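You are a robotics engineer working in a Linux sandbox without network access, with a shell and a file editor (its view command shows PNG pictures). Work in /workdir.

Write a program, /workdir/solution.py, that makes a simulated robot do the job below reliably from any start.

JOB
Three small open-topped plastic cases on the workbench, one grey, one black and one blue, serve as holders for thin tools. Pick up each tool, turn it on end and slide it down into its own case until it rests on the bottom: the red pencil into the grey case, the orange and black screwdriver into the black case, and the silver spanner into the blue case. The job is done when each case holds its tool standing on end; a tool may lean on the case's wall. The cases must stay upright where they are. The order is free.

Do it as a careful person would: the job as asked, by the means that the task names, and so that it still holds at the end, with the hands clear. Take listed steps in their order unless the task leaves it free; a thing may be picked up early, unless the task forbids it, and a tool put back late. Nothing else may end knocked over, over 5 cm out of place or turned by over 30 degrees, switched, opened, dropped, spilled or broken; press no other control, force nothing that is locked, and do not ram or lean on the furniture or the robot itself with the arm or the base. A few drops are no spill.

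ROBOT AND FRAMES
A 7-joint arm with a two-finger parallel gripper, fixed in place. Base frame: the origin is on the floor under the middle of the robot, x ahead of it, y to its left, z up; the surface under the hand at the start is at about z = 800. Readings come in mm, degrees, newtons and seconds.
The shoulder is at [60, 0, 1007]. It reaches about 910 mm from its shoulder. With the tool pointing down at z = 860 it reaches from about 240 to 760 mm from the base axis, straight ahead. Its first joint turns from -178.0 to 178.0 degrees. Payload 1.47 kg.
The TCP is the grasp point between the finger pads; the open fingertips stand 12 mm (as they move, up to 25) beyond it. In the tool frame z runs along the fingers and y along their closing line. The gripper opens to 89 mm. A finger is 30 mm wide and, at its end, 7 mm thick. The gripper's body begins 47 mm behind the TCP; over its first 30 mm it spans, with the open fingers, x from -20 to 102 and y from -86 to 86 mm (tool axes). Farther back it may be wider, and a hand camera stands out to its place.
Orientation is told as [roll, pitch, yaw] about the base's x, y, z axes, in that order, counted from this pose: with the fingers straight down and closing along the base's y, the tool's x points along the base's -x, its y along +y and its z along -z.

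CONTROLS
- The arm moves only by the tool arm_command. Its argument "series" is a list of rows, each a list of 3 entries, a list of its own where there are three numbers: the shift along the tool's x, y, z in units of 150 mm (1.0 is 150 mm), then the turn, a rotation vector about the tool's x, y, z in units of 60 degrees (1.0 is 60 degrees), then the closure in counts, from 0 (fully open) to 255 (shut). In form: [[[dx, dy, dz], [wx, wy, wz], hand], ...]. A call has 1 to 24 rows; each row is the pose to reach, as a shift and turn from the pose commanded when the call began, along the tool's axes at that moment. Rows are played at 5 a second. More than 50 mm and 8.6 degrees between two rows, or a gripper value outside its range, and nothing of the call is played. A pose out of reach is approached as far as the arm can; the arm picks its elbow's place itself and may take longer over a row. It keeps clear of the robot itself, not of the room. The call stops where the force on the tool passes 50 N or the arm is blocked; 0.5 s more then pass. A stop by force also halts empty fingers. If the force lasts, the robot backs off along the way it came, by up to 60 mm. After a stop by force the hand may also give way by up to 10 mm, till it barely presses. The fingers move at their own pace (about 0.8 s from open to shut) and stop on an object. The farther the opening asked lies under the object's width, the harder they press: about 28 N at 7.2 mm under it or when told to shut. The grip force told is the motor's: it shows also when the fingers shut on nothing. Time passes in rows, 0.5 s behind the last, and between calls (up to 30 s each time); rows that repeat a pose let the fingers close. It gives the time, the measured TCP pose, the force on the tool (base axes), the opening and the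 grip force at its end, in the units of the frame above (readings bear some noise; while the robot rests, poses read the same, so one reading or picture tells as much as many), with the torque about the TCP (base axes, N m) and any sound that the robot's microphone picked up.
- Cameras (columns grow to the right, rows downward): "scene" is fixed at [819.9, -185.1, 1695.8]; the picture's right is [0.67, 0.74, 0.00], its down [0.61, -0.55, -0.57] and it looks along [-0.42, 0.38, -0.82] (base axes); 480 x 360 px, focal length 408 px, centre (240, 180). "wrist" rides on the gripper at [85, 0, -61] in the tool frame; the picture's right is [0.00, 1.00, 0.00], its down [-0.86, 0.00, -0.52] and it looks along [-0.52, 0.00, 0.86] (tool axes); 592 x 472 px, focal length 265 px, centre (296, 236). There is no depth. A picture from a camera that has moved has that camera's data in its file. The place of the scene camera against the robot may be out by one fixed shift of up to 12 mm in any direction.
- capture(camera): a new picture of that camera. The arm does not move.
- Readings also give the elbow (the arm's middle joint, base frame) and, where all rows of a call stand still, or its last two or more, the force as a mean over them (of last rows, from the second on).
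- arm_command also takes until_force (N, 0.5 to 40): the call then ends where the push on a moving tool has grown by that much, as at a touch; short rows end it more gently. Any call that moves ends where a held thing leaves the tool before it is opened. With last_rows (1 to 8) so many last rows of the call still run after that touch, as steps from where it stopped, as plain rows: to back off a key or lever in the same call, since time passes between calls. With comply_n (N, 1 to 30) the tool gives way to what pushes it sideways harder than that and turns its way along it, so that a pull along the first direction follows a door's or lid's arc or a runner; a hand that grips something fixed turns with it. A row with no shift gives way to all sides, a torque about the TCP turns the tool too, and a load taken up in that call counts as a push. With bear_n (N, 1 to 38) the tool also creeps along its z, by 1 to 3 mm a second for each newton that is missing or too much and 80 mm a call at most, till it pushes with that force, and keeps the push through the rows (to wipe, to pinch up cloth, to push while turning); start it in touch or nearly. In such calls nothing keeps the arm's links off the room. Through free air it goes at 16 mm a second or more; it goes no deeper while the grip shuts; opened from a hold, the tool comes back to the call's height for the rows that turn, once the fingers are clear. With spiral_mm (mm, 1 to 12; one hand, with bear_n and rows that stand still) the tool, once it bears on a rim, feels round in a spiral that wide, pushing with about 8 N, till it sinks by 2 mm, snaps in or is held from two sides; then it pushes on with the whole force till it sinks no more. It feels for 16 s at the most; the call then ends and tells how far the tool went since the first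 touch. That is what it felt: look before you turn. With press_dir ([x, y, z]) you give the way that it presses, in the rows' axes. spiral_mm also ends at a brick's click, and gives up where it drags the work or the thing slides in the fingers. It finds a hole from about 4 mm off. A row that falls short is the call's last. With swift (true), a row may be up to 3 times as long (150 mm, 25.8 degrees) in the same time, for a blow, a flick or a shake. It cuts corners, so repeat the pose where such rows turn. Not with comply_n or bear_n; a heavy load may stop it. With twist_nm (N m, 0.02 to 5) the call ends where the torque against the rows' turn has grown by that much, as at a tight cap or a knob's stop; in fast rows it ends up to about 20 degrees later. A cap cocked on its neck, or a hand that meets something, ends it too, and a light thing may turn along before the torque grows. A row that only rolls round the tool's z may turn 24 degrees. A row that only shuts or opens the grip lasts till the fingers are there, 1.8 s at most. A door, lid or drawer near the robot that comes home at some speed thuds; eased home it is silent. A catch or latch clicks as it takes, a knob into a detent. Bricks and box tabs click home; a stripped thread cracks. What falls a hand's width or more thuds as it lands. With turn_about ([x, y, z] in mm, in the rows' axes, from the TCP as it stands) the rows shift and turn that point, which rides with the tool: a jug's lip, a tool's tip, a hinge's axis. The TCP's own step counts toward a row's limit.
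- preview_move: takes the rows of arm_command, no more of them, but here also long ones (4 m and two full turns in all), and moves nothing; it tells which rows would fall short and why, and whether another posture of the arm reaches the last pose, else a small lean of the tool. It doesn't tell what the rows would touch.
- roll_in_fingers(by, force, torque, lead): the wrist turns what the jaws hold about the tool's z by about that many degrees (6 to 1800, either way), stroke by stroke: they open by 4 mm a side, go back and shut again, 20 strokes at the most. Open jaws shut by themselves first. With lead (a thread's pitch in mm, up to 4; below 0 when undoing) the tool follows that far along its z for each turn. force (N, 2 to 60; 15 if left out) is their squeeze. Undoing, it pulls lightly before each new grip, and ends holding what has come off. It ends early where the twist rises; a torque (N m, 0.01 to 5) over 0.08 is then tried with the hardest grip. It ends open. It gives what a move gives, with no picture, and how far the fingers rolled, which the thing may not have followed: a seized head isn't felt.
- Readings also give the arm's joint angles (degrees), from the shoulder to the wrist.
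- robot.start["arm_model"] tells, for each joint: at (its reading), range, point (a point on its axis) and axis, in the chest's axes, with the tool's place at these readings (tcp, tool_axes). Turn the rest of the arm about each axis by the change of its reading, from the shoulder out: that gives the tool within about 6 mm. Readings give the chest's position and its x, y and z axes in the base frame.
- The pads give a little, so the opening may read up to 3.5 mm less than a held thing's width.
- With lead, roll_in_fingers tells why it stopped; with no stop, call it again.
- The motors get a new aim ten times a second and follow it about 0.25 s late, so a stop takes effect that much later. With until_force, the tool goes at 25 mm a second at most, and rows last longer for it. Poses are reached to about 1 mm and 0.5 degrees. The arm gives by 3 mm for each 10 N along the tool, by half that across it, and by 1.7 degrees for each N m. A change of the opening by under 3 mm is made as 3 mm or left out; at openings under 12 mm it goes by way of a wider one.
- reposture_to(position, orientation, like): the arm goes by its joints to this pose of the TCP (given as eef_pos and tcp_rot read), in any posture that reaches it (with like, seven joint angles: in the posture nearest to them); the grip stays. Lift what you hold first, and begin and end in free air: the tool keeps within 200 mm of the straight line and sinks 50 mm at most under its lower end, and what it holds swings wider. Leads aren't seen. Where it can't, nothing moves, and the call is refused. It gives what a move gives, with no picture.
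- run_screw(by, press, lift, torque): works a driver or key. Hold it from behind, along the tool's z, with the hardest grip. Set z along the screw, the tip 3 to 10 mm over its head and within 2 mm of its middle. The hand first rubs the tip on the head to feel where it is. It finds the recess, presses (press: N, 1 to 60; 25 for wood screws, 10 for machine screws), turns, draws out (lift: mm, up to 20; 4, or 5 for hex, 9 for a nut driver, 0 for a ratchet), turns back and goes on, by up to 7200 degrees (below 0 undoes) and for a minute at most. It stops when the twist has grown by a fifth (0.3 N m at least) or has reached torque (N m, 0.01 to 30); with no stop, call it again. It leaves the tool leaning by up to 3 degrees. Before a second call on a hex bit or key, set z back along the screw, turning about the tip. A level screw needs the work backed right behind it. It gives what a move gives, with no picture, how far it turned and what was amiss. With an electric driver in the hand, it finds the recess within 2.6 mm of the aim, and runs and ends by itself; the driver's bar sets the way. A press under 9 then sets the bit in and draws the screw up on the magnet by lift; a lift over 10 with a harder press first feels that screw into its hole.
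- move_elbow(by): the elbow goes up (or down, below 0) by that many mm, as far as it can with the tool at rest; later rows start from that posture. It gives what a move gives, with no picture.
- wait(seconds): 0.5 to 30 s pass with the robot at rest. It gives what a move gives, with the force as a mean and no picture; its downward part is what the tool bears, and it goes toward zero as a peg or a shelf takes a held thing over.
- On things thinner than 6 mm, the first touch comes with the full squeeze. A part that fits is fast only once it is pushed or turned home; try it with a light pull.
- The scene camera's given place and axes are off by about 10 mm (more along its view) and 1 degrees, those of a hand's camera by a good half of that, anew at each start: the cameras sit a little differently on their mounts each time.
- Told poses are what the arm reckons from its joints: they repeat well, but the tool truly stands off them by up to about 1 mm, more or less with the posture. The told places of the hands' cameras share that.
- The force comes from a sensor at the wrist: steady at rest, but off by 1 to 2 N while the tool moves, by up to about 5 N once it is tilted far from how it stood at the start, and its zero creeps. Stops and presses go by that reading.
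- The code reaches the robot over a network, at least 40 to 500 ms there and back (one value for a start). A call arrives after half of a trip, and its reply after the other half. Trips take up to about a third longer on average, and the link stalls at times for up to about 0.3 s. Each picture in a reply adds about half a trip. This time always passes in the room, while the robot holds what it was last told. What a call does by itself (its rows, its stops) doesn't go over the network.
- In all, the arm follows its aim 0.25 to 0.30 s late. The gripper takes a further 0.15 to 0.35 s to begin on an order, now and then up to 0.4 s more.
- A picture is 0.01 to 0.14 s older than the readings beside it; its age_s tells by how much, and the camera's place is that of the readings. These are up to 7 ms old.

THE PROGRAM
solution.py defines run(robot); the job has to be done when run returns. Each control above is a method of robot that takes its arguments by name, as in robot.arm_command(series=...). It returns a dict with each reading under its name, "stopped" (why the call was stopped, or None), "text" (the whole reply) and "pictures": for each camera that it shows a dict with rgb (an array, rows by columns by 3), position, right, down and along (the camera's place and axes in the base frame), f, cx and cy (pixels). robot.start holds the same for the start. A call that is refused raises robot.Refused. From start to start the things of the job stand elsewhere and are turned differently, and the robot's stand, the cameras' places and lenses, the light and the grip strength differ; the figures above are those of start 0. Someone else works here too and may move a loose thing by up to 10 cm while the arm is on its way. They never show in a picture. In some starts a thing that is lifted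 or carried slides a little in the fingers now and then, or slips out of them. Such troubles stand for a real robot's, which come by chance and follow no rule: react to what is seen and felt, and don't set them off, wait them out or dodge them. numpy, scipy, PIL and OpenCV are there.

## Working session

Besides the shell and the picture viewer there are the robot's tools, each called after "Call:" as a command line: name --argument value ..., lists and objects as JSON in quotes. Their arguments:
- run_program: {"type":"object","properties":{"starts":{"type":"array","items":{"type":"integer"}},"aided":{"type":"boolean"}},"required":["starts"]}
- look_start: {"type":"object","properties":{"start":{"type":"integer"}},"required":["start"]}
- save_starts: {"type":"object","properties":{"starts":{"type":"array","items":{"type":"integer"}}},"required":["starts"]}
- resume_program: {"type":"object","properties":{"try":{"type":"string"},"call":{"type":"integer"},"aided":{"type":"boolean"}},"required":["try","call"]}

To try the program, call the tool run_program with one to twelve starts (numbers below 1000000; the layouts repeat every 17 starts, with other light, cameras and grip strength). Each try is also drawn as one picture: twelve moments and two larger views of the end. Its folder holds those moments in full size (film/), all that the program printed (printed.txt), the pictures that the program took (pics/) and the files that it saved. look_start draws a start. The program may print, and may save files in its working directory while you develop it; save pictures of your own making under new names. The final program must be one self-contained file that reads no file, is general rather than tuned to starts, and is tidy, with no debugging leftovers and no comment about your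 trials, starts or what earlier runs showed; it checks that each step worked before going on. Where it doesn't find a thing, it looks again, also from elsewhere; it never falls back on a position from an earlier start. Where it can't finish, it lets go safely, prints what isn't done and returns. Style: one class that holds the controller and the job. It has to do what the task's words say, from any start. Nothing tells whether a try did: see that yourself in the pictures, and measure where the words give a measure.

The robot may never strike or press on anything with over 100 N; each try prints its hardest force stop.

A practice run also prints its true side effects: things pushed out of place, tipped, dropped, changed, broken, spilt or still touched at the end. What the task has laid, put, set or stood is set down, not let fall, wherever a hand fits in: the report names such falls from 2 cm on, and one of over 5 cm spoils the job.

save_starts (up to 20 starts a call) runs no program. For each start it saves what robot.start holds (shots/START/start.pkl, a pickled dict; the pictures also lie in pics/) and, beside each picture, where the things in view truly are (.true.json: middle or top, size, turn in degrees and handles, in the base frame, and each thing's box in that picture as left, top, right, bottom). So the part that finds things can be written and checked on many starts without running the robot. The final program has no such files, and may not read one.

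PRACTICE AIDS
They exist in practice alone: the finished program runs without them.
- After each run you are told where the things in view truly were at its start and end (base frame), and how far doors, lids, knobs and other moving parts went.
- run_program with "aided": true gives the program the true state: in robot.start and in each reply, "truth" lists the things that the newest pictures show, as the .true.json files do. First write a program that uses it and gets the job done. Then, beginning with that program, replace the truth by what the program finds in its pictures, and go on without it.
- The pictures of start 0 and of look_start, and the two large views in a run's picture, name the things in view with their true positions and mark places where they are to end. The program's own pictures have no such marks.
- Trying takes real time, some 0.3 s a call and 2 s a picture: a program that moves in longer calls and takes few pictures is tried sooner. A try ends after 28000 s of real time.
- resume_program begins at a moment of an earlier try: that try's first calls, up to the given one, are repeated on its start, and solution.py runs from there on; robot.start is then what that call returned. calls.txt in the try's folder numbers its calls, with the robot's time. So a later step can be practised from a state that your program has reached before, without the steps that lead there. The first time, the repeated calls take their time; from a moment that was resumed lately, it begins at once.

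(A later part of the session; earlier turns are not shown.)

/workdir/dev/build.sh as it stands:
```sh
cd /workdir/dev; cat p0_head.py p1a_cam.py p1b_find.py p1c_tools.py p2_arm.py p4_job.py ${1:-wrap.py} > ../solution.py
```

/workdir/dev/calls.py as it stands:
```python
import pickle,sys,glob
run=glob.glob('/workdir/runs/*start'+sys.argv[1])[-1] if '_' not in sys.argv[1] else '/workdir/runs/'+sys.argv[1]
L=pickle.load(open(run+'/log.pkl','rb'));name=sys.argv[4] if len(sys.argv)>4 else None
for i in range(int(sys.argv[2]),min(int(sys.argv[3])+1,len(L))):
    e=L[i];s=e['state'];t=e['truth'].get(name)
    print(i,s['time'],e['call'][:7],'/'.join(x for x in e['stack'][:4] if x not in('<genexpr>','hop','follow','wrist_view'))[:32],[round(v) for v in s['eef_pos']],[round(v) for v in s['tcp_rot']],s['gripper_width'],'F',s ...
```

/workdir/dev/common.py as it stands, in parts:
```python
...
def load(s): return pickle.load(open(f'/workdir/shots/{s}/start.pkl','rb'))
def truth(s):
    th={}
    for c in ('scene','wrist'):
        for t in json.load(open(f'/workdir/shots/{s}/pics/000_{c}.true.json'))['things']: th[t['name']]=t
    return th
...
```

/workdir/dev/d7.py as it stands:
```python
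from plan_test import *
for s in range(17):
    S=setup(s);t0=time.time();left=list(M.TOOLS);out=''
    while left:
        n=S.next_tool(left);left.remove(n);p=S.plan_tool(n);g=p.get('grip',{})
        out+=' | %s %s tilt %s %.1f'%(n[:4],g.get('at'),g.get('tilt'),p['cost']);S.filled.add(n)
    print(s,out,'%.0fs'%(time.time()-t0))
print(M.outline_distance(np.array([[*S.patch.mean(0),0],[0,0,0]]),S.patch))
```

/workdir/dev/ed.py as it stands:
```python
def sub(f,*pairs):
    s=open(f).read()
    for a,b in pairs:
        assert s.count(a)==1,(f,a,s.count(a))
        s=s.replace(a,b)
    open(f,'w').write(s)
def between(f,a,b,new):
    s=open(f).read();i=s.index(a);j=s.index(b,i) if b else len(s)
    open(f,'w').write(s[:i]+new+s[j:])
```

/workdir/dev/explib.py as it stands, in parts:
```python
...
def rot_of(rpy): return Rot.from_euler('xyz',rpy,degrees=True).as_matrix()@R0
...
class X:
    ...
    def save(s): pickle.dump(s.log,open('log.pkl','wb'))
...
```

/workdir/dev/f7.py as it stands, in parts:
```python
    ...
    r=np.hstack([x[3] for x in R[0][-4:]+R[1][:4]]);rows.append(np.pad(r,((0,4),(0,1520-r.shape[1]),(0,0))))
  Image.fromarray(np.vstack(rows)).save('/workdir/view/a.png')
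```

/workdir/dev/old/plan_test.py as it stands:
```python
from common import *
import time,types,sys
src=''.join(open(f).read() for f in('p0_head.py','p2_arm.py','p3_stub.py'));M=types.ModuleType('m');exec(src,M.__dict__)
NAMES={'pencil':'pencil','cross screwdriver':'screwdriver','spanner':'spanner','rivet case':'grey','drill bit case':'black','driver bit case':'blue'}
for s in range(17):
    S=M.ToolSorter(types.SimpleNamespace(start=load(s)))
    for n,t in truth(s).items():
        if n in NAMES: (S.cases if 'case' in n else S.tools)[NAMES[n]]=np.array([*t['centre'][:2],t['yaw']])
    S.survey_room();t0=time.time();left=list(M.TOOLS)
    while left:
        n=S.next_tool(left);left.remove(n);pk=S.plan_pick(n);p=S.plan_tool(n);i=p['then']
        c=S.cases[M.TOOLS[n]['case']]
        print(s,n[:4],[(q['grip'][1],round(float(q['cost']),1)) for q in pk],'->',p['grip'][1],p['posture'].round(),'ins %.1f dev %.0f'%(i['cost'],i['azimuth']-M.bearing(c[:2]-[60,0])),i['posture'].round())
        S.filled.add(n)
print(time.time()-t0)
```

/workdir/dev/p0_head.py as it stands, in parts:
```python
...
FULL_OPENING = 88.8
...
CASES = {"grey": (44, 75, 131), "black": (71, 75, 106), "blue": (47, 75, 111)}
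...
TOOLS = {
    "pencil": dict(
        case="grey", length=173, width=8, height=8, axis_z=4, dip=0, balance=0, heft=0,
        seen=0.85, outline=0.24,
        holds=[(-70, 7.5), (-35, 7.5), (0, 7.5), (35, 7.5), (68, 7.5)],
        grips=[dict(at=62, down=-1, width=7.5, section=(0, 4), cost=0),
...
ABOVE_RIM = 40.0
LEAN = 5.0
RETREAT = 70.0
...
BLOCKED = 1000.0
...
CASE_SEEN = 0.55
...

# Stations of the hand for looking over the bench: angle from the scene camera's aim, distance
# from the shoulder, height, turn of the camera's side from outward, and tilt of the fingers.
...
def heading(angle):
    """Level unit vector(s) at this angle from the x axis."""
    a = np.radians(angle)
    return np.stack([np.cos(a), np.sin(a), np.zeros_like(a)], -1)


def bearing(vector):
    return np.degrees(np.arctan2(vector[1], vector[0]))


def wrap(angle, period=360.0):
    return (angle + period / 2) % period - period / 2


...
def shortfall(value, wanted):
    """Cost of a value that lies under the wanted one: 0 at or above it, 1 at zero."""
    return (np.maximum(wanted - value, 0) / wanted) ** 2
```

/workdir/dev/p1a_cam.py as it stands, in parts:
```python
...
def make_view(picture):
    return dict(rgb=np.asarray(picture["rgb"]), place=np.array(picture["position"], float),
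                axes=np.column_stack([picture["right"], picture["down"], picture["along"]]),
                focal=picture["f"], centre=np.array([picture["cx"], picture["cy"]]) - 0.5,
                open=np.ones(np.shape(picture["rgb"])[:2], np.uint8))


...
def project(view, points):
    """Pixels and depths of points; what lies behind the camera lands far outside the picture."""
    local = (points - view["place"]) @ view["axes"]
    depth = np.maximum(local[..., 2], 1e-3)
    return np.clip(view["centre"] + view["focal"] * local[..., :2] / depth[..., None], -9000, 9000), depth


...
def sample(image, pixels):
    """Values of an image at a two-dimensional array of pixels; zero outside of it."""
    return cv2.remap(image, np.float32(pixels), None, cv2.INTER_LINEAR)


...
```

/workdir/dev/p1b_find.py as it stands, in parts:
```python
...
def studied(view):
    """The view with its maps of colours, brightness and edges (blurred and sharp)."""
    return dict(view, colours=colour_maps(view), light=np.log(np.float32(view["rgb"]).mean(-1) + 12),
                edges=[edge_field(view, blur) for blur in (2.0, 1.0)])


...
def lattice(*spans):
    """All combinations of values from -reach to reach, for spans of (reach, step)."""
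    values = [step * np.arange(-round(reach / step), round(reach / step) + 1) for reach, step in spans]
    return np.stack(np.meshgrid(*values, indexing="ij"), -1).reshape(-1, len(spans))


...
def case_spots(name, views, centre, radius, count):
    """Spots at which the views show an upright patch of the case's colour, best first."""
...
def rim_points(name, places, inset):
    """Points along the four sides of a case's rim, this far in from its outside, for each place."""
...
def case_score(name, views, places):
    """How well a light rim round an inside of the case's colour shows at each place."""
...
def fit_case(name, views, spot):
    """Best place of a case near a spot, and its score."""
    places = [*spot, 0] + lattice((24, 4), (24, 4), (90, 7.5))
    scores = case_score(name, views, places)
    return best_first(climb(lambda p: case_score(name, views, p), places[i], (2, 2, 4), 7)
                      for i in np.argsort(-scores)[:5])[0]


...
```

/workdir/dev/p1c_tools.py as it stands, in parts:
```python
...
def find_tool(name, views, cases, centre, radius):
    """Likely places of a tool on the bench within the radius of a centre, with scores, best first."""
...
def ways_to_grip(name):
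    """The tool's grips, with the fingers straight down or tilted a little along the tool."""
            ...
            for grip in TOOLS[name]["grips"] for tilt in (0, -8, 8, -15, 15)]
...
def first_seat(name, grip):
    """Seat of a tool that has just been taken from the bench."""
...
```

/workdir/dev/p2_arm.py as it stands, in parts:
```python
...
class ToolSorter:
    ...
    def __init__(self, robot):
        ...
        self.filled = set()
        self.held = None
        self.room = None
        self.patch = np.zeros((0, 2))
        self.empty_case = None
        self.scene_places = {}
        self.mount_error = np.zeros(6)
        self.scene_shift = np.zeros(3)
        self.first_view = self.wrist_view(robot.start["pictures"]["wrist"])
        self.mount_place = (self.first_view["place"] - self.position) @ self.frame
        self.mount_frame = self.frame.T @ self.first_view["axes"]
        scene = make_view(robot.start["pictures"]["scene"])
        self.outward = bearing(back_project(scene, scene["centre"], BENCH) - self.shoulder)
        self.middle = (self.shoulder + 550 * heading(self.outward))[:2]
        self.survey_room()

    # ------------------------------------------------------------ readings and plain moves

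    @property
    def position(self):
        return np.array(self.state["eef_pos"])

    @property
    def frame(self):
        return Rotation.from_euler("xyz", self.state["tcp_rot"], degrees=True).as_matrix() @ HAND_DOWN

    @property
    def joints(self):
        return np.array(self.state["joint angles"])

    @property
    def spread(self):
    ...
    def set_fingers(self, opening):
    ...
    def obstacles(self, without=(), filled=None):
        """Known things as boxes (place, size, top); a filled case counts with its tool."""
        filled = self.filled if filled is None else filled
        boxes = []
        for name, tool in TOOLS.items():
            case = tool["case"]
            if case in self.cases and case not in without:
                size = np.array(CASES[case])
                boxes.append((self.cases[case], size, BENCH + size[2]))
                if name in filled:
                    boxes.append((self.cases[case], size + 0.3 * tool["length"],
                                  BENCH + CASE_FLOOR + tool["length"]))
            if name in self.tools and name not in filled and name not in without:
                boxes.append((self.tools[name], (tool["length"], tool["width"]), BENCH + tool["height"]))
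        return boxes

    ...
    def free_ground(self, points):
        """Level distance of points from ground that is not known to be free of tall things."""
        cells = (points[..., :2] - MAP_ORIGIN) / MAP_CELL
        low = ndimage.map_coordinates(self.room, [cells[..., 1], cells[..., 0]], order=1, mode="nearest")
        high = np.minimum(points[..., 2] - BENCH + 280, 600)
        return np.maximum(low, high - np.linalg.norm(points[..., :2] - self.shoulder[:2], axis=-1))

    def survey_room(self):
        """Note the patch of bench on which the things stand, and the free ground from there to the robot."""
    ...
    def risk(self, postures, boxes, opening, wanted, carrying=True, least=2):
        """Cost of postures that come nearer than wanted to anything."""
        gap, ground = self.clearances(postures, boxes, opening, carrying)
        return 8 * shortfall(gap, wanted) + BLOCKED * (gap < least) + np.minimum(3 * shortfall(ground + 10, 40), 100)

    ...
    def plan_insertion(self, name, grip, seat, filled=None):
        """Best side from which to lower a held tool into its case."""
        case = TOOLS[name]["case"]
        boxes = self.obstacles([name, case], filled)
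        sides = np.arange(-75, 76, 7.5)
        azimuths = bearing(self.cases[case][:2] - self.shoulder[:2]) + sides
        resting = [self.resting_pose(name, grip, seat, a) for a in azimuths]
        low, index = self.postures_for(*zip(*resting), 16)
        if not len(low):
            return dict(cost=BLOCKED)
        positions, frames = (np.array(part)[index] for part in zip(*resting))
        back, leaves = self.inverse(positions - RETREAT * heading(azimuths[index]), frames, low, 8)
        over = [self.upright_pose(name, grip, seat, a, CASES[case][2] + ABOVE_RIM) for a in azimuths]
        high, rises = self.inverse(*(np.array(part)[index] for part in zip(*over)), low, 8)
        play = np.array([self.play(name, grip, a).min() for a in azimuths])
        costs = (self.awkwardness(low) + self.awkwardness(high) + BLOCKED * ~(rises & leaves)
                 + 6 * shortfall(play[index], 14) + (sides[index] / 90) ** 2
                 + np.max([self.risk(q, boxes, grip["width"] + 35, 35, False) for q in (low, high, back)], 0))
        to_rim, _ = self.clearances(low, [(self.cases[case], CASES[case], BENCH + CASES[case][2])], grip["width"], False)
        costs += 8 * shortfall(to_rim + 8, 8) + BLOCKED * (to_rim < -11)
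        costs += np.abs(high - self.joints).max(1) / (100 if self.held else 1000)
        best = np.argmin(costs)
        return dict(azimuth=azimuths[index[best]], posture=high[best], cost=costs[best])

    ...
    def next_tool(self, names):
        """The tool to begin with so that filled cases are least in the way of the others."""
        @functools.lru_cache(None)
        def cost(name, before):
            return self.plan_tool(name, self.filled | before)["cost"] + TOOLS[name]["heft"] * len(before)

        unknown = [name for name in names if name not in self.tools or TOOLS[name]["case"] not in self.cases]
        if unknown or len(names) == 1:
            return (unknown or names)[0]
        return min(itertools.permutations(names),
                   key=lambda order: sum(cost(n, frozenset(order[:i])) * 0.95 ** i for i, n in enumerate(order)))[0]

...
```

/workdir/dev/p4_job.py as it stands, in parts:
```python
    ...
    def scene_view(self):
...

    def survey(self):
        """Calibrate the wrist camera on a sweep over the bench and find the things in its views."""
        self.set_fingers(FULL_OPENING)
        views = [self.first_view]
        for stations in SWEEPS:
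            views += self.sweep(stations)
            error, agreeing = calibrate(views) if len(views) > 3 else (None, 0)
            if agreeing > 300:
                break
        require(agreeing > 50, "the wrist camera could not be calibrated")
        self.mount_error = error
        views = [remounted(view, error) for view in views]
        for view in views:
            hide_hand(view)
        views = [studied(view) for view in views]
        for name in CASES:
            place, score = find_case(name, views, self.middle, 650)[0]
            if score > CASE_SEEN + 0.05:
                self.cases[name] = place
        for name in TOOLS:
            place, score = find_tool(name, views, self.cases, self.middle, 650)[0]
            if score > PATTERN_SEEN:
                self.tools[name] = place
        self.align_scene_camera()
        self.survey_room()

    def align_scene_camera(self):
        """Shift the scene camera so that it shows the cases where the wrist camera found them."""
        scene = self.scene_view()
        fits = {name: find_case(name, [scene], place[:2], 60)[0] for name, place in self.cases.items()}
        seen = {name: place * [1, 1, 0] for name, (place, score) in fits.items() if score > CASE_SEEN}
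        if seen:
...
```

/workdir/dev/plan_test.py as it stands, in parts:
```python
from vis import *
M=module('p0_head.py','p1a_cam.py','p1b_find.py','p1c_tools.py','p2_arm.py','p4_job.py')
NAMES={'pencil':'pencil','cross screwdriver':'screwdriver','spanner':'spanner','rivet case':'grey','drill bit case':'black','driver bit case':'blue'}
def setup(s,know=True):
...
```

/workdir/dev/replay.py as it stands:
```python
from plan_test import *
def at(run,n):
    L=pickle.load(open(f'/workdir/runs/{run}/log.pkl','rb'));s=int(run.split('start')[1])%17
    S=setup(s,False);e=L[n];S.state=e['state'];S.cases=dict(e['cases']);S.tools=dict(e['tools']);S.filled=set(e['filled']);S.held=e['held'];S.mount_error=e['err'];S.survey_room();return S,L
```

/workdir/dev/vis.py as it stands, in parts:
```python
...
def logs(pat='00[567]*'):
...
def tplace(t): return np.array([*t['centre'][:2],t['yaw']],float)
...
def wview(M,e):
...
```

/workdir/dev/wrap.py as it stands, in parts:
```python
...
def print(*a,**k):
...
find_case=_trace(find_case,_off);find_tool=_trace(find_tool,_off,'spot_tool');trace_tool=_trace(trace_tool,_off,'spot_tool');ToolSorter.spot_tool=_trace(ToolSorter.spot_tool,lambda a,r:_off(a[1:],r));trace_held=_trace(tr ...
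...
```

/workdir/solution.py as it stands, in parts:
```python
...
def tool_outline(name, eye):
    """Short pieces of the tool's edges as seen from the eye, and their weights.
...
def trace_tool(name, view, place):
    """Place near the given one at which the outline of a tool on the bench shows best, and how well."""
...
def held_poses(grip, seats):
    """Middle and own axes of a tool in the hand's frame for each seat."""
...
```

```bash
cd /workdir/dev; cat > g6.py <<'E'
from plan_test import *
from PIL import Image
L=pickle.load(open('/workdir/runs/014_start148/log.pkl','rb'))
a=L[67]['pictures']['wrist']['rgb'];b=[e for e in L if e['pictures'] and 'scene' in e['pictures']][-1]['pictures']['scene']['rgb']
Image.fromarray(np.hstack([a,np.array(Image.fromarray(b).resize((629,472)))])).save('/workdir/view/a.png')
for run,L in list(logs('014*'))+list(logs('013*'))+list(logs('012*')):
    T={}
    for e in L: T.update(e['truth'])
    print(run[9:],*['%d'%np.degrees(np.arcsin(min(1,np.linalg.norm(np.subtract(T['screwdriver']['handles'][0],T['screwdriver']['centre'])[:2])/57)))],end='; ')
E
python g6.py
```

```text
123 8; 128 10; 133 10; 140 6; 141 8; 142 6; 143 9; 144 6; 145 3; 146 6; 147 9; 148 27; 134 12; 135 18; 136 10; 137 8; 138 10; 139 6; 122 4; 123 82; 124 7; 125 6; 126 10; 127 6; 128 90; 129 4; 130 3; 131 7; 132 5; 133 8; 
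```

View /workdir/view/a.png

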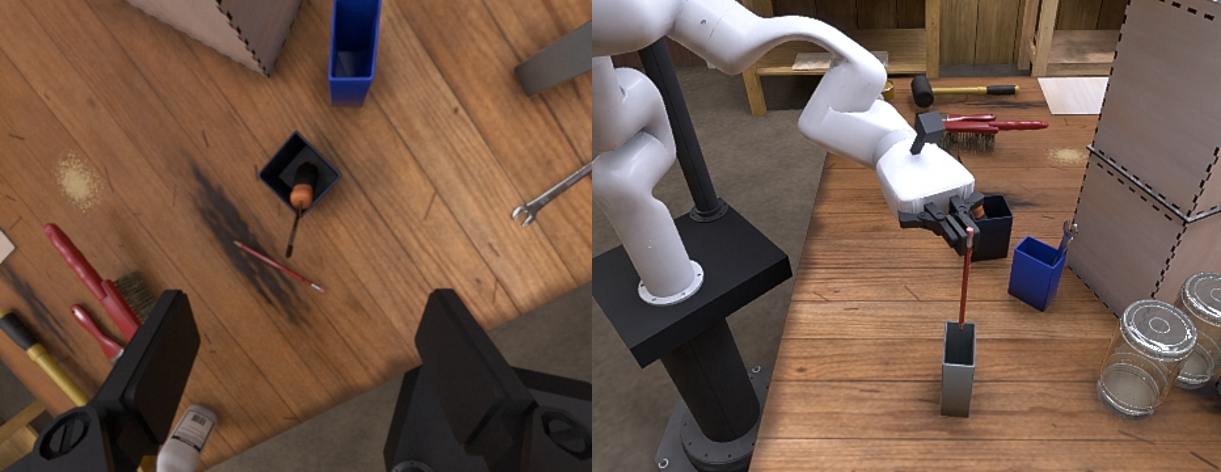

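```bash
cd /workdir/dev; export OMP_NUM_THREADS=1 OPENBLAS_NUM_THREADS=1; sed -i 's/^LEAN = 5.0/LEAN = 7.0/' p0_head.py; cat > h6.py <<'E'
from plan_test import *
def survey_views(run):
    L=pickle.load(open(glob.glob('/workdir/runs/'+run)[0]+'/log.pkl','rb'));err=[e['err'] for e in L if e['err'] is not None][-1];T={};vs=[]
    for e in L:
        if e['n']==0 or 'survey' in e['stack']:
            T.update(e['truth'])
            if e['pictures'] and 'wrist' in e['pictures']: vs.append(wview(M,dict(e,err=err)))
    return vs,T,setup(int(run.split('start')[1])%17,False)
if __name__=='__main__':
  for run,c in (('013_start137','blue'),('014_start133','blue'),('014_start140','grey'),('014_start140','black'),('014_start146','grey')):
    vs,T,S=survey_views(run);t=tplace(T[c])
    print(run,c,'spots',(M.case_spots(c,vs,S.middle,650,4)-t[:2]).round().tolist(),'true fit',[x.round(2) for x in (M.fit_case(c,vs,t[:2])[0]-t,M.fit_case(c,vs,t[:2])[1])],'per view',[M.case_score(c,[v],t[None]).round(2)[0] for v in vs])
  for run in ('013_start136','014_start144'):
    vs,T,S=survey_views(run);n='pencil' if '144' in run else 'screwdriver';t=tplace(T[n]);cases={c:tplace(T[c]) for c in M.CASES}
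    print(run,[((p-t).round(),round(s,2)) for p,s in M.find_tool(n,vs,cases,t[:2],30)[:1]],[M.project(v,np.r_[t[:2],800])[0].round() for v in vs])
    from PIL import Image
    Image.fromarray(np.hstack([v['rgb'][::2,::2] for v in vs])).save('/workdir/view/%s.png'%run)
E
python h6.py
```

```text
013_start137 blue spots [[-18.0, -16.0]] true fit [array([ -1.8,  -2.2, 177.8]), np.float64(0.78)] per view [np.float64(0.63), np.float64(0.0), np.float64(0.23), np.float64(0.65), np.float64(0.0)]
014_start133 blue spots [[-23.0, -14.0]] true fit [array([ -0.1,  -0.2, 184. ]), np.float64(0.72)] per view [np.float64(0.0), np.float64(0.0), np.float64(0.0), np.float64(0.59), np.float64(0.53)]
014_start140 grey spots [[-10.0, -32.0], [454.0, -304.0], [-386.0, -512.0], [-378.0, -560.0]] true fit [array([ -3.3,  -7.2, 179.9]), np.float64(0.65)] per view [np.float64(0.41), np.float64(0.0), np.float64(0.0), np.float64(0.0), np.float64(0.06)]
014_start140 black spots [[-218.0, -396.0], [-234.0, -428.0], [-66.0, -556.0], [-26.0, -60.0]] true fit [array([-10.5, -26.3, -84.6]), np.float64(0.26)] per view [np.float64(0.0), np.float64(0.0), np.float64(0.0), np.float64(0.0), np.float64(0.0)]
014_start146 grey spots [[-21.0, -4.0], [275.0, -164.0], [-13.0, 52.0], [-653.0, -132.0]] true fit [array([-0.8,  3.1,  0.8]), np.float64(0.66)] per view [np.float64(0.0), np.float64(0.0), np.float64(0.0), np.float64(0.56), np.float64(0.11)]
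013_start136 [(array([ -1.,  -1., 361.]), np.float32(0.38))] [array([558., 101.]), array([ 244., -429.]), array([ 55., 494.]), array([ 56., 439.]), array([185., 286.])]
014_start144 [(array([  8.,  -8., 178.]), np.float32(0.34))] [array([624.,  87.]), array([ 113., -805.]), array([ 51., 564.]), array([ 14., 514.]), array([137., 320.])]
```

```bash
cd /workdir/dev; export OMP_NUM_THREADS=1 OPENBLAS_NUM_THREADS=1; cat > h7.py <<'E'
from h6 import *
from PIL import Image
rows=[]
for run in ('014_start140','014_start123','014_start146','014_start144'):
    vs,T,S=survey_views(run);print(run,S.outward,[v['place'].round().tolist() for v in vs])
    rows.append(np.hstack([(v['rgb']*(.5+.5*v['open'][...,None])).astype('u1')[::2,::2] for v in vs][:5]))
Image.fromarray(np.vstack(rows)).save('/workdir/view/a.png')
E
python h7.py
```

```text
014_start140 48.97973751765207 [[231.0, 43.0, 1291.0], [379.0, 211.0, 1203.0], [555.0, -100.0, 1246.0], [563.0, 189.0, 1210.0], [370.0, 402.0, 1246.0]]
014_start123 48.97973751765207 [[-41.0, 462.0, 1247.0], [158.0, 368.0, 1210.0], [500.0, 254.0, 1255.0], [314.0, 475.0, 1218.0], [26.0, 507.0, 1255.0]]
014_start146 18.320664874677004 [[367.0, 148.0, 1212.0], [409.0, 153.0, 1204.0], [534.0, -176.0, 1246.0], [586.0, 108.0, 1209.0], [427.0, 348.0, 1247.0]]
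014_start144 41.31172286664043 [[316.0, -163.0, 1255.0], [436.0, -46.0, 1190.0], [384.0, -390.0, 1231.0], [573.0, -169.0, 1195.0], [552.0, 120.0, 1231.0]]
```

View /workdir/view/a.png

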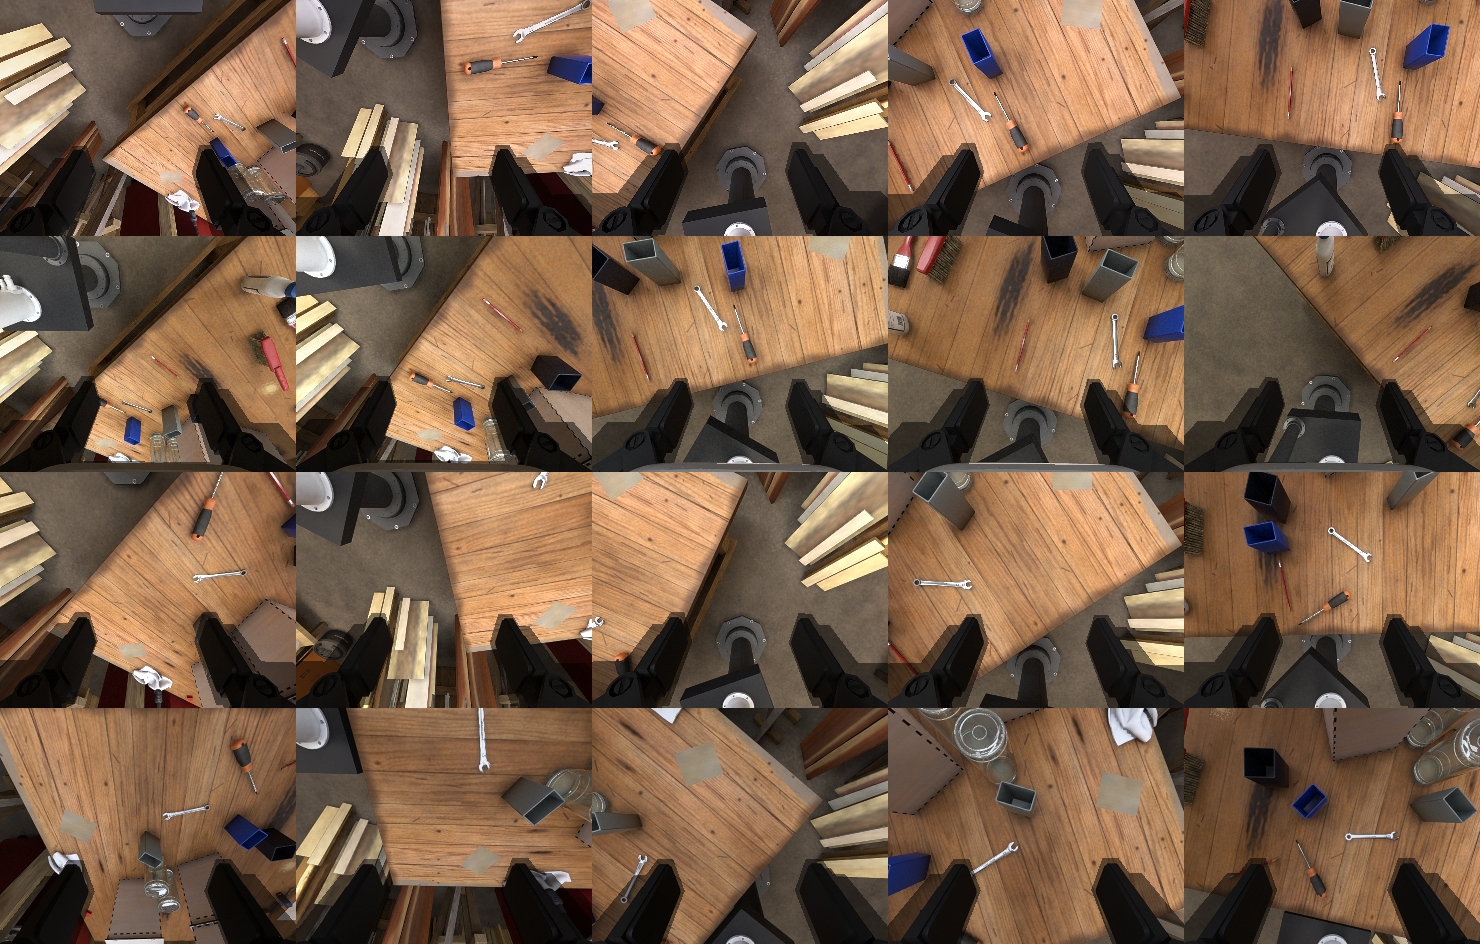

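```bash
cd /workdir/dev; export OMP_NUM_THREADS=1 OPENBLAS_NUM_THREADS=1; ls ../shots | wc -l; cat common.py; cat > h8.py <<'E'
from plan_test import *
import multiprocessing as mp
def one(s):
    S=setup(s,False);st=load(s);v=M.studied(M.make_view(st['pictures']['scene']));T={NAMES[n]:t for n,t in truth(s).items() if n in NAMES}
    b=lambda p:M.bearing(np.subtract(p[:2],S.shoulder[:2]));r=lambda p:np.linalg.norm(np.subtract(p[:2],S.shoulder[:2]))
    out='%d aim %.0f'%(s,S.outward)
    for c in M.CASES:
        p,sc=M.find_case(c,[v],S.middle,650)[0];e=np.linalg.norm(p[:2]-T[c]['centre'][:2]) if c in T else -1
        out+=' | %s %.2f%s'%(c,sc,' err %d'%e if e>45 or e<0 else '')
    out+=' | cases '+' '.join('%d/%d'%(b(T[c]['centre']),r(T[c]['centre'])) for c in M.CASES if c in T)+' tools '+' '.join('%d/%d'%(b(T[c]['centre']),r(T[c]['centre'])) for c in M.TOOLS if c in T)
    return out
with mp.Pool(2) as P: print('\n'.join(P.map(one,sorted(int(x) for x in os.listdir('../shots')))))
E
python h8.py
```

```text
17
import pickle, json, numpy as np, cv2
from scipy.spatial.transform import Rotation as Rot
np.set_printoptions(precision=1,suppress=True,linewidth=160)
R0=np.diag([-1.,1,-1])
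def rot_of(rpy): return Rot.from_euler('xyz',rpy,degrees=True).as_matrix()@R0
def load(s): return pickle.load(open(f'/workdir/shots/{s}/start.pkl','rb'))
def truth(s):
    th={}
    for c in ('scene','wrist'):
        for t in json.load(open(f'/workdir/shots/{s}/pics/000_{c}.true.json'))['things']: th[t['name']]=t
    return th
def proj(p,X):
    d=np.asarray(X,float)-p['position']; z=d@p['along']
    return np.stack([p['cx']+p['f']*(d@p['right'])/z,p['cy']+p['f']*(d@p['down'])/z],-1),z
def ortho(p,x0,y0,nx,ny,res,z=800):
    gx,gy=np.meshgrid(x0+res*np.arange(nx),y0+res*np.arange(ny))
    uv,d=proj(p,np.stack([gx,gy,np.full(gx.shape,z)],-1))
    uv[d<1]=-100
    return cv2.remap(p['rgb'],(uv[...,0]-.5).astype('f4'),(uv[...,1]-.5).astype('f4'),cv2.INTER_LINEAR)
0 aim 37 | grey 0.68 | black 0.79 | blue 0.85 | cases -4/602 21/456 33/660 tools 47/659 51/432 -7/486
1 aim 34 | grey 0.71 | black 0.84 | blue 0.80 | cases 32/775 63/673 53/823 tools 72/530 46/647 28/602
2 aim 71 | grey 0.44 | black 0.85 | blue 0.88 | cases 40/706 69/743 60/610 tools 79/560 64/431 34/497
3 aim -32 | grey 0.50 err 596 | black 0.88 | blue 0.82 | cases -30/649 11/568 -16/468 tools 13/444 16/332 -55/492
4 aim 49 | grey 0.49 err 318 | black 0.71 | blue 0.86 | cases 48/769 58/821 31/727 tools 66/578 29/548 39/639
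5 aim 83 | grey 0.68 | black 0.67 | blue 0.81 | cases 37/639 73/849 49/824 tools 83/651 63/512 41/489
6 aim 40 | grey 0.61 | black 0.88 | blue 0.84 | cases 36/718 75/679 56/606 tools 87/512 59/451 19/496
7 aim 7 | grey 0.72 | black 0.90 | blue 0.81 | cases -28/666 -3/633 18/562 tools 31/408 3/453 -41/489
8 aim 41 | grey 0.75 | black 0.85 | blue 0.79 | cases -14/609 28/664 19/552 tools 50/433 25/357 -2/468
9 aim 9 | grey 0.39 err 630 | black 0.87 | blue 0.81 | cases 21/787 43/770 29/734 tools 54/501 37/467 28/582
10 aim 18 | grey 0.41 err 356 | black 0.80 | blue 0.85 | cases 27/802 56/756 59/646 tools 61/514 46/414 37/629
11 aim 34 | grey 0.33 err 844 | black 0.82 | blue 0.81 | cases -8/648 13/526 26/679 tools 36/542 15/379 -5/471
12 aim 50 | grey 0.69 | black 0.87 | blue 0.86 | cases 17/634 48/641 37/718 tools 61/574 31/590 14/487
13 aim 36 | grey 0.75 | black 0.84 | blue 0.85 | cases 30/666 64/833 52/679 tools 76/637 49/543 32/501
14 aim 61 | grey 0.48 err 284 | black 0.79 | blue 0.84 | cases 32/784 57/674 39/844 tools 71/658 66/542 39/551
15 aim 26 | grey 0.70 | black 0.79 | blue 0.81 | cases 28/742 64/805 53/783 tools 70/659 51/528 34/628
16 aim -16 | grey 0.63 | black 0.80 | blue 0.78 | cases -47/691 -12/674 -29/572 tools -27/379 -53/485 -59/609
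```

```bash
cd /workdir/dev; export OMP_NUM_THREADS=1 OPENBLAS_NUM_THREADS=1; cat > h9.py <<'E'
from h6 import *
for run,c in (('013_start137','blue'),('014_start133','blue'),('014_start146','grey')):
    vs,T,S=survey_views(run);t=tplace(T[c]);spot=M.case_spots(c,vs,S.middle,650,4)[0]
    places=[*spot,0]+M.lattice((24,4),(24,4),(90,7.5));sc=M.case_score(c,vs,places);d=places-t;d[:,2]=M.wrap(d[:,2],180)
    o=np.argsort(-sc);print(run,[(d[i].round().tolist(),sc[i].round(2)) for i in o[:4]]);near=(np.abs(d)<[5,5,6]).all(1);print('   near',sc[near].max().round(2),(sc>sc[near].max()).sum())
    print('   seen',[M.sample(v['open'],M.project(v,M.rim_points(c,places,1.5))[0]).mean().round(2) for v in vs],[M.sample(v['open'],M.project(v,M.rim_points(c,t[None],1.5))[0]).mean().round(2) for v in vs])
E
python h9.py
```

```text
013_start137 [([-38.0, -28.0, -6.0], np.float64(0.6)), ([-42.0, -32.0, -14.0], np.float64(0.58)), ([-38.0, -28.0, 2.0], np.float64(0.57)), ([-38.0, -28.0, -14.0], np.float64(0.55))]
   near 0.48 29
   seen [np.float64(0.68), np.float64(0.16), np.float64(0.53), np.float64(0.8), np.float64(0.0)] [np.float64(0.5), np.float64(0.0), np.float64(0.2), np.float64(0.55), np.float64(0.0)]
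014_start133 [([-27.0, -34.0, 0.0], np.float64(0.5)), ([-27.0, -34.0, -7.0], np.float64(0.49)), ([-27.0, -38.0, 8.0], np.float64(0.44)), ([-31.0, -38.0, -7.0], np.float64(0.44))]
   near 0.39 18
   seen [np.float64(0.16), np.float64(0.0), np.float64(0.0), np.float64(0.73), np.float64(0.77)] [np.float64(0.15), np.float64(0.0), np.float64(0.0), np.float64(0.4), np.float64(0.4)]
014_start146 [([-21.0, -4.0, 82.0], np.float64(0.39)), ([3.0, -0.0, -0.0], np.float64(0.38)), ([-1.0, -0.0, -8.0], np.float64(0.38)), ([-1.0, -0.0, -0.0], np.float64(0.37))]
   near 0.38 1
   seen [np.float64(0.01), np.float64(0.0), np.float64(0.0), np.float64(0.95), np.float64(0.52)] [np.float64(0.0), np.float64(0.0), np.float64(0.0), np.float64(0.75), np.float64(0.25)]
```

```bash
cd /workdir/dev; export OMP_NUM_THREADS=1 OPENBLAS_NUM_THREADS=1; python - <<'E'
from ed import *
between('p0_head.py','# Stations of the hand','MAP_ORIGIN','''# Stations of the hand for looking over the bench: angle from the way to the cases, distance
# from the shoulder, height, turn of the camera's side from outward, and tilt of the fingers.
SWEEPS = ([(0, 400, 340, 110, 0), (-27, 460, 350, 0, 37), (-3, 500, 310, 0, 44), (21, 460, 350, 0, 37)],
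          [(48, 450, 300, -30, 25), (14, 520, 300, 0, 25), (-20, 520, 300, 0, 25), (-54, 450, 300, 30, 25)])

''')
sub('p2_arm.py',('''        self.middle = (self.shoulder + 550 * heading(self.outward))[:2]
''',''),('''    @property
    def spread(self):''','''    @property
    def middle(self):
        return (self.shoulder + 550 * heading(self.outward))[:2]

    @property
    def spread(self):'''))
sub('p4_job.py',('''    def survey(self):
        """Calibrate the wrist camera on a sweep over the bench and find the things in its views."""
        self.set_fingers(FULL_OPENING)
''','''    def face_the_cases(self):
        """Note the way in which the scene camera shows the cases."""
        scene = self.scene_view()
        fits = [find_case(name, [scene], self.middle, 650)[0] for name in CASES]
        spots = [place[:2] for place, score in fits if score > CASE_SEEN + 0.05]
        if spots:
            self.outward = bearing(np.mean(spots, 0) - self.shoulder[:2])

    def survey(self):
        """Calibrate the wrist camera on a sweep over the bench and find the things in its views."""
        self.set_fingers(FULL_OPENING)
        self.face_the_cases()
'''),('''        self.align_scene_camera()
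        self.survey_room()
''','''        self.align_scene_camera()
        self.survey_room()
        for names, known, seek in ((CASES, self.cases, self.seek_case), (TOOLS, self.tools, self.seek_tool)):
            for name in names:
                with contextlib.suppress(*self.setbacks):
                    if name not in known:
                        seek(name)
'''))
sub('p2_arm.py',('''        unknown = [name for name in names if name not in self.tools or TOOLS[name]["case"] not in self.cases]
        if unknown or len(names) == 1:
            return (unknown or names)[0]
        return min(itertools.permutations(names),''','''        known = [name for name in names if name in self.tools and TOOLS[name]["case"] in self.cases]
        if len(known) < 2:
            return (known or names)[0]
        return min(itertools.permutations(known),'''))
E
python calls.py 128 96 130 spanner | cut -c1-150; grep "trace_held span" ../runs/014_start128/dev.txt
```

```text
96 191.1 arm_com set_fingers/pick/pick/stow [407, 258, 896] [0, 0, 50] 27.6 F 0.1  
97 192.5 arm_com move/pick/pick/stow [406, 256, 871] [0, 0, 50] 27.6 F -0.1  
98 195.5 arm_com move/pick/pick/stow [406, 257, 834] [0, 0, 49] 27.6 F -0.1  
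99 197.9 arm_com move/pick/pick/stow [406, 256, 825] [0, 0, 49] 27.6 F 0.3 in row 8: the force on the tool chang 
100 199.1 arm_com move/pick/pick/stow [406, 256, 825] [0, 0, 49] 27.6 F 0.3  
101 201.1 arm_com set_fingers/pick/pick/stow [406, 257, 826] [0, 0, 49] 6.0 F -0.1  
102 201.1 capture see_seat/stow/attempt [406, 257, 826] [0, 0, 49] 6.0 F -0.1  ([725, 338, 891], -59.0, 84)
103 204.0 arm_com move/rise/stow/attempt [407, 258, 922] [0, 0, 49] 6.0 F -0.8  
104 204.0 capture see_seat/stow/attempt [407, 258, 922] [0, 0, 49] 6.0 F -0.8  ([725, 338, 891], -59.0, 84)
105 207.6 repostu travel [424, 321, 1015] [-11, -20, 107] 6.0 F -1.1  
106 209.4 repostu travel [436, 344, 1096] [-35, -8, 147] 0.0 F 1.0  thing left the tool; the commanded p 
107 211.4 arm_com set_fingers/release/recover/atte [436, 344, 1094] [-35, -8, 147] 19.9 F -0.3  
108 212.8 arm_com move/rise/release/recover [436, 345, 1114] [-35, -8, 147] 19.9 F -0.4  
109 215.2 arm_com set_fingers/release/recover/atte [436, 345, 1114] [-35, -8, 147] 88.8 F -0.3  
110 217.2 repostu travel [499, 404, 1141] [-24, 19, -180] 88.8 F -0.3  
111 218.9 repostu travel [551, 466, 1128] [0, 27, -136] 88.8 F -0.4  
112 218.9 capture look_at/seek_case/stow [551, 466, 1128] [0, 27, -136] 88.8 F -0.4  ([725, 338, 891], -59.0, 84)
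113 221.7 repostu travel [480, 394, 1059] [-7, 22, -162] 88.8 F -0.3  
114 224.2 repostu travel [378, 319, 971] [-8, 19, 180] 88.8 F -0.1  
115 224.2 capture look_at/seek_tool/stow [378, 319, 971] [-8, 19, 180] 88.8 F -0.1  ([725, 338, 891], -59.0, 84)
116 228.2 repostu travel [296, 363, 992] [0, 41, 172] 88.8 F 0.0  
117 228.2 capture look_at/seek_tool/stow [296, 363, 992] [0, 41, 172] 88.8 F 0.0  ([725, 338, 891], -59.0, 84)
118 231.6 arm_com set_fingers/pick/pick/stow [296, 364, 993] [0, 41, 172] 49.9 F -0.2  
119 234.7 repostu travel [515, 99, 1062] [-5, -7, 31] 49.9 F 0.0  
120 237.1 repostu travel [588, 312, 899] [0, -15, 59] 49.9 F -0.2  
121 237.1 capture pick/pick/stow [588, 312, 899] [0, -15, 59] 49.9 F -0.2  ([725, 338, 891], -59.0, 84)
122 239.5 wait pick/pick/stow/attempt [588, 312, 900] [0, -15, 59] 49.9 F 0.0  
123 239.5 capture pick/pick/stow [588, 312, 900] [0, -15, 59] 49.9 F 0.0  ([725, 338, 891], -59.0, 84)
124 242.7 arm_com set_fingers/pick/pick/stow [588, 312, 899] [0, -15, 59] 28.1 F -0.1  
125 244.1 arm_com move/pick/pick/stow [590, 310, 874] [0, -15, 58] 28.1 F -0.2  
126 247.0 arm_com move/pick/pick/stow [591, 310, 837] [0, -15, 58] 28.1 F -0.1  
127 249.7 arm_com move/pick/pick/stow [591, 310, 828] [0, -15, 58] 28.1 F 0.4 in row 10: the force on the tool chan 
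128 250.9 arm_com move/pick/pick/stow [591, 310, 828] [0, -15, 58] 28.1 F 0.2  
129 252.9 arm_com set_fingers/pick/pick/stow [591, 310, 829] [0, -15, 58] 6.0 F -0.1  
130 252.9 capture see_seat/stow/attempt [591, 310, 829] [0, -15, 58] 6.0 F -0.1  ([725, 338, 891], -59.0, 84)
   104 see_seat trace_held spanner 40 seat [ 1.9 20.3 -0.3] 0.90 err [-0.2  0.5 -1.6] tilt 1 w 17.5
   106 see_seat trace_held spanner 40 seat [ 2.1 20.3 -0.1] 1.00 err [-0.5  1.1 -1.3] tilt 1 w 17.5
   128 see_seat trace_held spanner 40 seat [ 1.3 20.9 -0.6] 0.88 err [-1.1  1.1 -1.3] tilt 1 w 17.5
   130 see_seat trace_held spanner 40 seat [ 2.1 20.8 -0.3] 1.04 err [-0.5  1.4 -2.4] tilt 1 w 17.5
   135 see_seat trace_held spanner 40 seat [ 3.7 20.6  0.7] 0.73 err [ 1.2  1.3 -1.5] tilt 90 w 17.5
```

```bash
cd /workdir/dev; export OMP_NUM_THREADS=1 OPENBLAS_NUM_THREADS=1; sed -i "s|run=glob.glob('/workdir/runs/\*start'+sys.argv\[1\])\[-1\]|run=sorted(glob.glob('/workdir/runs/*start'+sys.argv[1]))[-1]|" calls.py; cat > d14.py <<'E'
from replay import *
S,L=at('014_start128',107)
print(S.held,S.filled,S.cases)
for k in range(6): 
    p=S.plan_insertion(*S.held);print(p.get('azimuth'),p['cost'])
n,g,seat=S.held
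for k in range(3): 
    p=S.plan_insertion(n,g,M.first_seat(n,g));print(p.get('azimuth'),p['cost'])
for gg in M.ways_to_grip(n): print(gg['at'],gg['tilt'],[round(S.plan_insertion(n,gg,M.first_seat(n,gg)+[2,0,d])['cost']) for d in (0,5,15,30)])
E
python d14.py
```

```text
('spanner', {'at': 40, 'down': -1, 'width': 18, 'section': (8, 4.5), 'cost': 1.5, 'tilt': 0, 'skew': 0}, array([ 2.1, 20.3, -0.1])) {'pencil', 'screwdriver'} {'grey': array([794.2, 285.8, -85.7]), 'black': array([618.3, 529.4, -80.6]), 'blue': array([700.5, 357.9,  68.8])}
-8.294685263609821 1010.6233192110534
-8.294685263609821 1010.6229433771551
-8.294685263609821 1010.6436882682946
-8.294685263609821 1010.6648340577524
-8.294685263609821 1010.6223963611922
-8.294685263609821 1010.6661261421282
-8.294685263609821 1009.6357464863559
-8.294685263609821 1009.6379047748445
-8.294685263609821 1009.6365686275284
40 0 [1010, 1010, 1011, 1010]
40 -8 [9, 1010, 1010, 7]
40 8 [14, 10, 9, 1010]
40 -15 [9, 1009, 1010, 6]
40 15 [1025, 16, 8, 9]
-46 0 [1011, 1011, 1012, 1012]
-46 -8 [1011, 1011, 1012, 10]
-46 8 [10, 10, 11, 1012]
-46 -15 [10, 1011, 1011, 9]
-46 15 [16, 10, 9, 10]
```

```bash
cd /workdir/dev; export OMP_NUM_THREADS=1 OPENBLAS_NUM_THREADS=1; python - <<'E'
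from ed import *
sub('p2_arm.py',('size + 0.3 * tool["length"]','size + 0.2 * tool["length"]'),
('''        return 8 * shortfall(gap, wanted) + BLOCKED * (gap < least) + np.minimum(3 * shortfall(ground + 10, 40), 100)''',
'''        return (8 * shortfall(gap, wanted) + 8 * shortfall(gap, wanted / 3) + BLOCKED * (gap < least)
                + np.minimum(3 * shortfall(ground + 10, 40), 100))'''),
('''                 + np.max([self.risk(q, boxes, grip["width"] + 35, 35, False) for q in (low, high, back)], 0))''',
'''                 + np.max([self.risk(postures, boxes, grip["width"] + 35, 35, False, -2 if self.held else 2)
                           for postures in (low, high, back)], 0))'''))
E
python d14.py | tail -13; python d7.py; sh build.sh
```

```text
-8.294685263609821 5.9505604980487075
-8.294685263609821 5.952718786537332
-8.294685263609821 5.951382639221223
40 0 [6, 6, 7, 6]
40 -8 [6, 6, 7, 4]
40 8 [11, 7, 6, 7]
40 -15 [5, 6, 7, 4]
40 15 [26, 13, 5, 5]
-46 0 [7, 8, 9, 9]
-46 -8 [7, 7, 8, 7]
-46 8 [7, 7, 7, 8]
-46 -15 [7, 7, 8, 7]
-46 15 [13, 7, 6, 7]
0  | scre 30 tilt 0 0.7 | span -46 tilt 0 4.5 | penc 62 tilt 0 9.7 3s
1  | scre 30 tilt 0 0.4 | span 40 tilt 0 2.2 | penc 62 tilt 0 1.3 3s
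2  | scre 30 tilt 0 4.1 | span -46 tilt 0 1.6 | penc -62 tilt 0 8.2 4s
3  | scre 30 tilt 0 0.7 | span -46 tilt 0 1.2 | penc 62 tilt 0 0.6 2s
4  | scre 30 tilt 0 8.1 | span 40 tilt 0 2.4 | penc -62 tilt 0 0.7 4s
5  | scre 30 tilt 0 0.3 | span -46 tilt 0 1.2 | penc 62 tilt 0 0.6 2s
6  | scre 30 tilt 0 0.4 | span 40 tilt 0 2.4 | penc -62 tilt 0 4.5 4s
7  | scre 30 tilt 0 0.5 | span 40 tilt 0 2.1 | penc 62 tilt 0 0.5 3s
8  | scre 30 tilt 0 0.8 | span -46 tilt 0 0.4 | penc 62 tilt 0 0.8 3s
9  | scre 30 tilt 0 3.7 | penc -62 tilt 0 0.9 | span -46 tilt 0 6.3 7s
10  | scre 30 tilt 0 1.1 | span -46 tilt 0 1.3 | penc 62 tilt 0 5.6 9s
11  | scre 30 tilt 0 0.7 | span 40 tilt 0 3.3 | penc 62 tilt 0 1.0 4s
12  | scre 52 tilt 0 6.9 | penc -62 tilt 0 2.3 | span 40 tilt 0 3.2 8s
13  | scre 30 tilt 0 0.7 | span -46 tilt 0 0.9 | penc 62 tilt 0 0.6 4s
14  | span -46 tilt 0 2.4 | penc -62 tilt 0 5.4 | scre 30 tilt 0 0.5 4s
15  | scre 30 tilt 0 0.7 | span 40 tilt 0 2.8 | penc -62 tilt 0 2.5 4s
16  | scre 30 tilt 0 1.0 | span -46 tilt 0 0.5 | penc 62 tilt 0 0.4 4s
[-175.1  348.4]
```

```bash
cd /workdir/dev; export OMP_NUM_THREADS=1 OPENBLAS_NUM_THREADS=1; ls ../runs | tail -3; grep -n "LEAN =\|def face_the_cases\|0.2 \* tool" ../solution.py; cat > g7.py <<'E'
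from plan_test import *
import cv2
from PIL import Image
ims=[]
def held_view(e):
    v=wview(M,e);p=np.array(e['state']['eef_pos']);R=rot_of(e['state']['tcp_rot'])
    return M.studied(dict(v,place=(v['place']-p)@R,axes=R.T@v['axes'],open=np.ones_like(v['open'])))
for run,n in (('014_start133',67),('014_start140',66),('014_start140',74),('014_start144',33)):
    L=pickle.load(open('/workdir/runs/'+run+'/log.pkl','rb'));e=L[n];name,g,prev=e['held'];seat=L[n+1]['held'][2];v=held_view(e)
    m,f=(a[0] for a in M.held_poses(g,seat[None]));o=M.tool_outline(name,(v['place']-m)@f)[0]
    im=cv2.resize(v['rgb'],None,fx=2,fy=2)
    for p in o:
        q=M.project(v,m+p@f.T)[0]*2+.5;cv2.line(im,tuple(np.int32(q[0])),tuple(np.int32(q[1])),(0,255,0),1)
    ims.append(im[300:,440:740]);print(prev,seat)
L=pickle.load(open('/workdir/runs/014_start140/log.pkl','rb'));t=L[56]['truth']['pencil'];v=wview(M,L[56]);q=np.int32(M.project(v,np.array(t['centre']))[0])
ims.append(cv2.resize(np.pad(v['rgb'],((150,150),(150,150),(0,0)))[q[1]+43:q[1]+257,q[0]+43:q[0]+257],(644,644)))
print([( (p-tplace(t)).round(),round(s,2),round(M.trace_tool('pencil',v,p)[1],2)) for p,s in M.find_tool('pencil',[v],L[56]['cases'],t['centre'][:2],190)])
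Image.fromarray(np.hstack(ims)).save('/workdir/view/a.png')
E
python g7.py
```

```text
014_start146
014_start147
014_start148
81:LEAN = 7.0
839:                    boxes.append((self.cases[case], size + 0.2 * tool["length"],
1140:    def face_the_cases(self):
[ 0. 22.  0.] [13.2 21.5 -2.3]
[ 0. 22.  0.] [-0.8 21.7  0.4]
[-0.5 22.4  2.4] [21.  23.2 -0.5]
[ 2.8 21.2  2.2] [ 5.3 21.1  2. ]
[(array([-1., -2., -0.]), np.float32(0.8), np.float64(0.69)), (array([  6.,   7., 180.]), np.float32(0.73), np.float64(0.84)), (array([ 26., -10.,  28.]), np.float32(0.14), np.float64(0.22)), (array([ 118., -133.,  140.]), np.float32(0.13), np.float64(0.42))]
```

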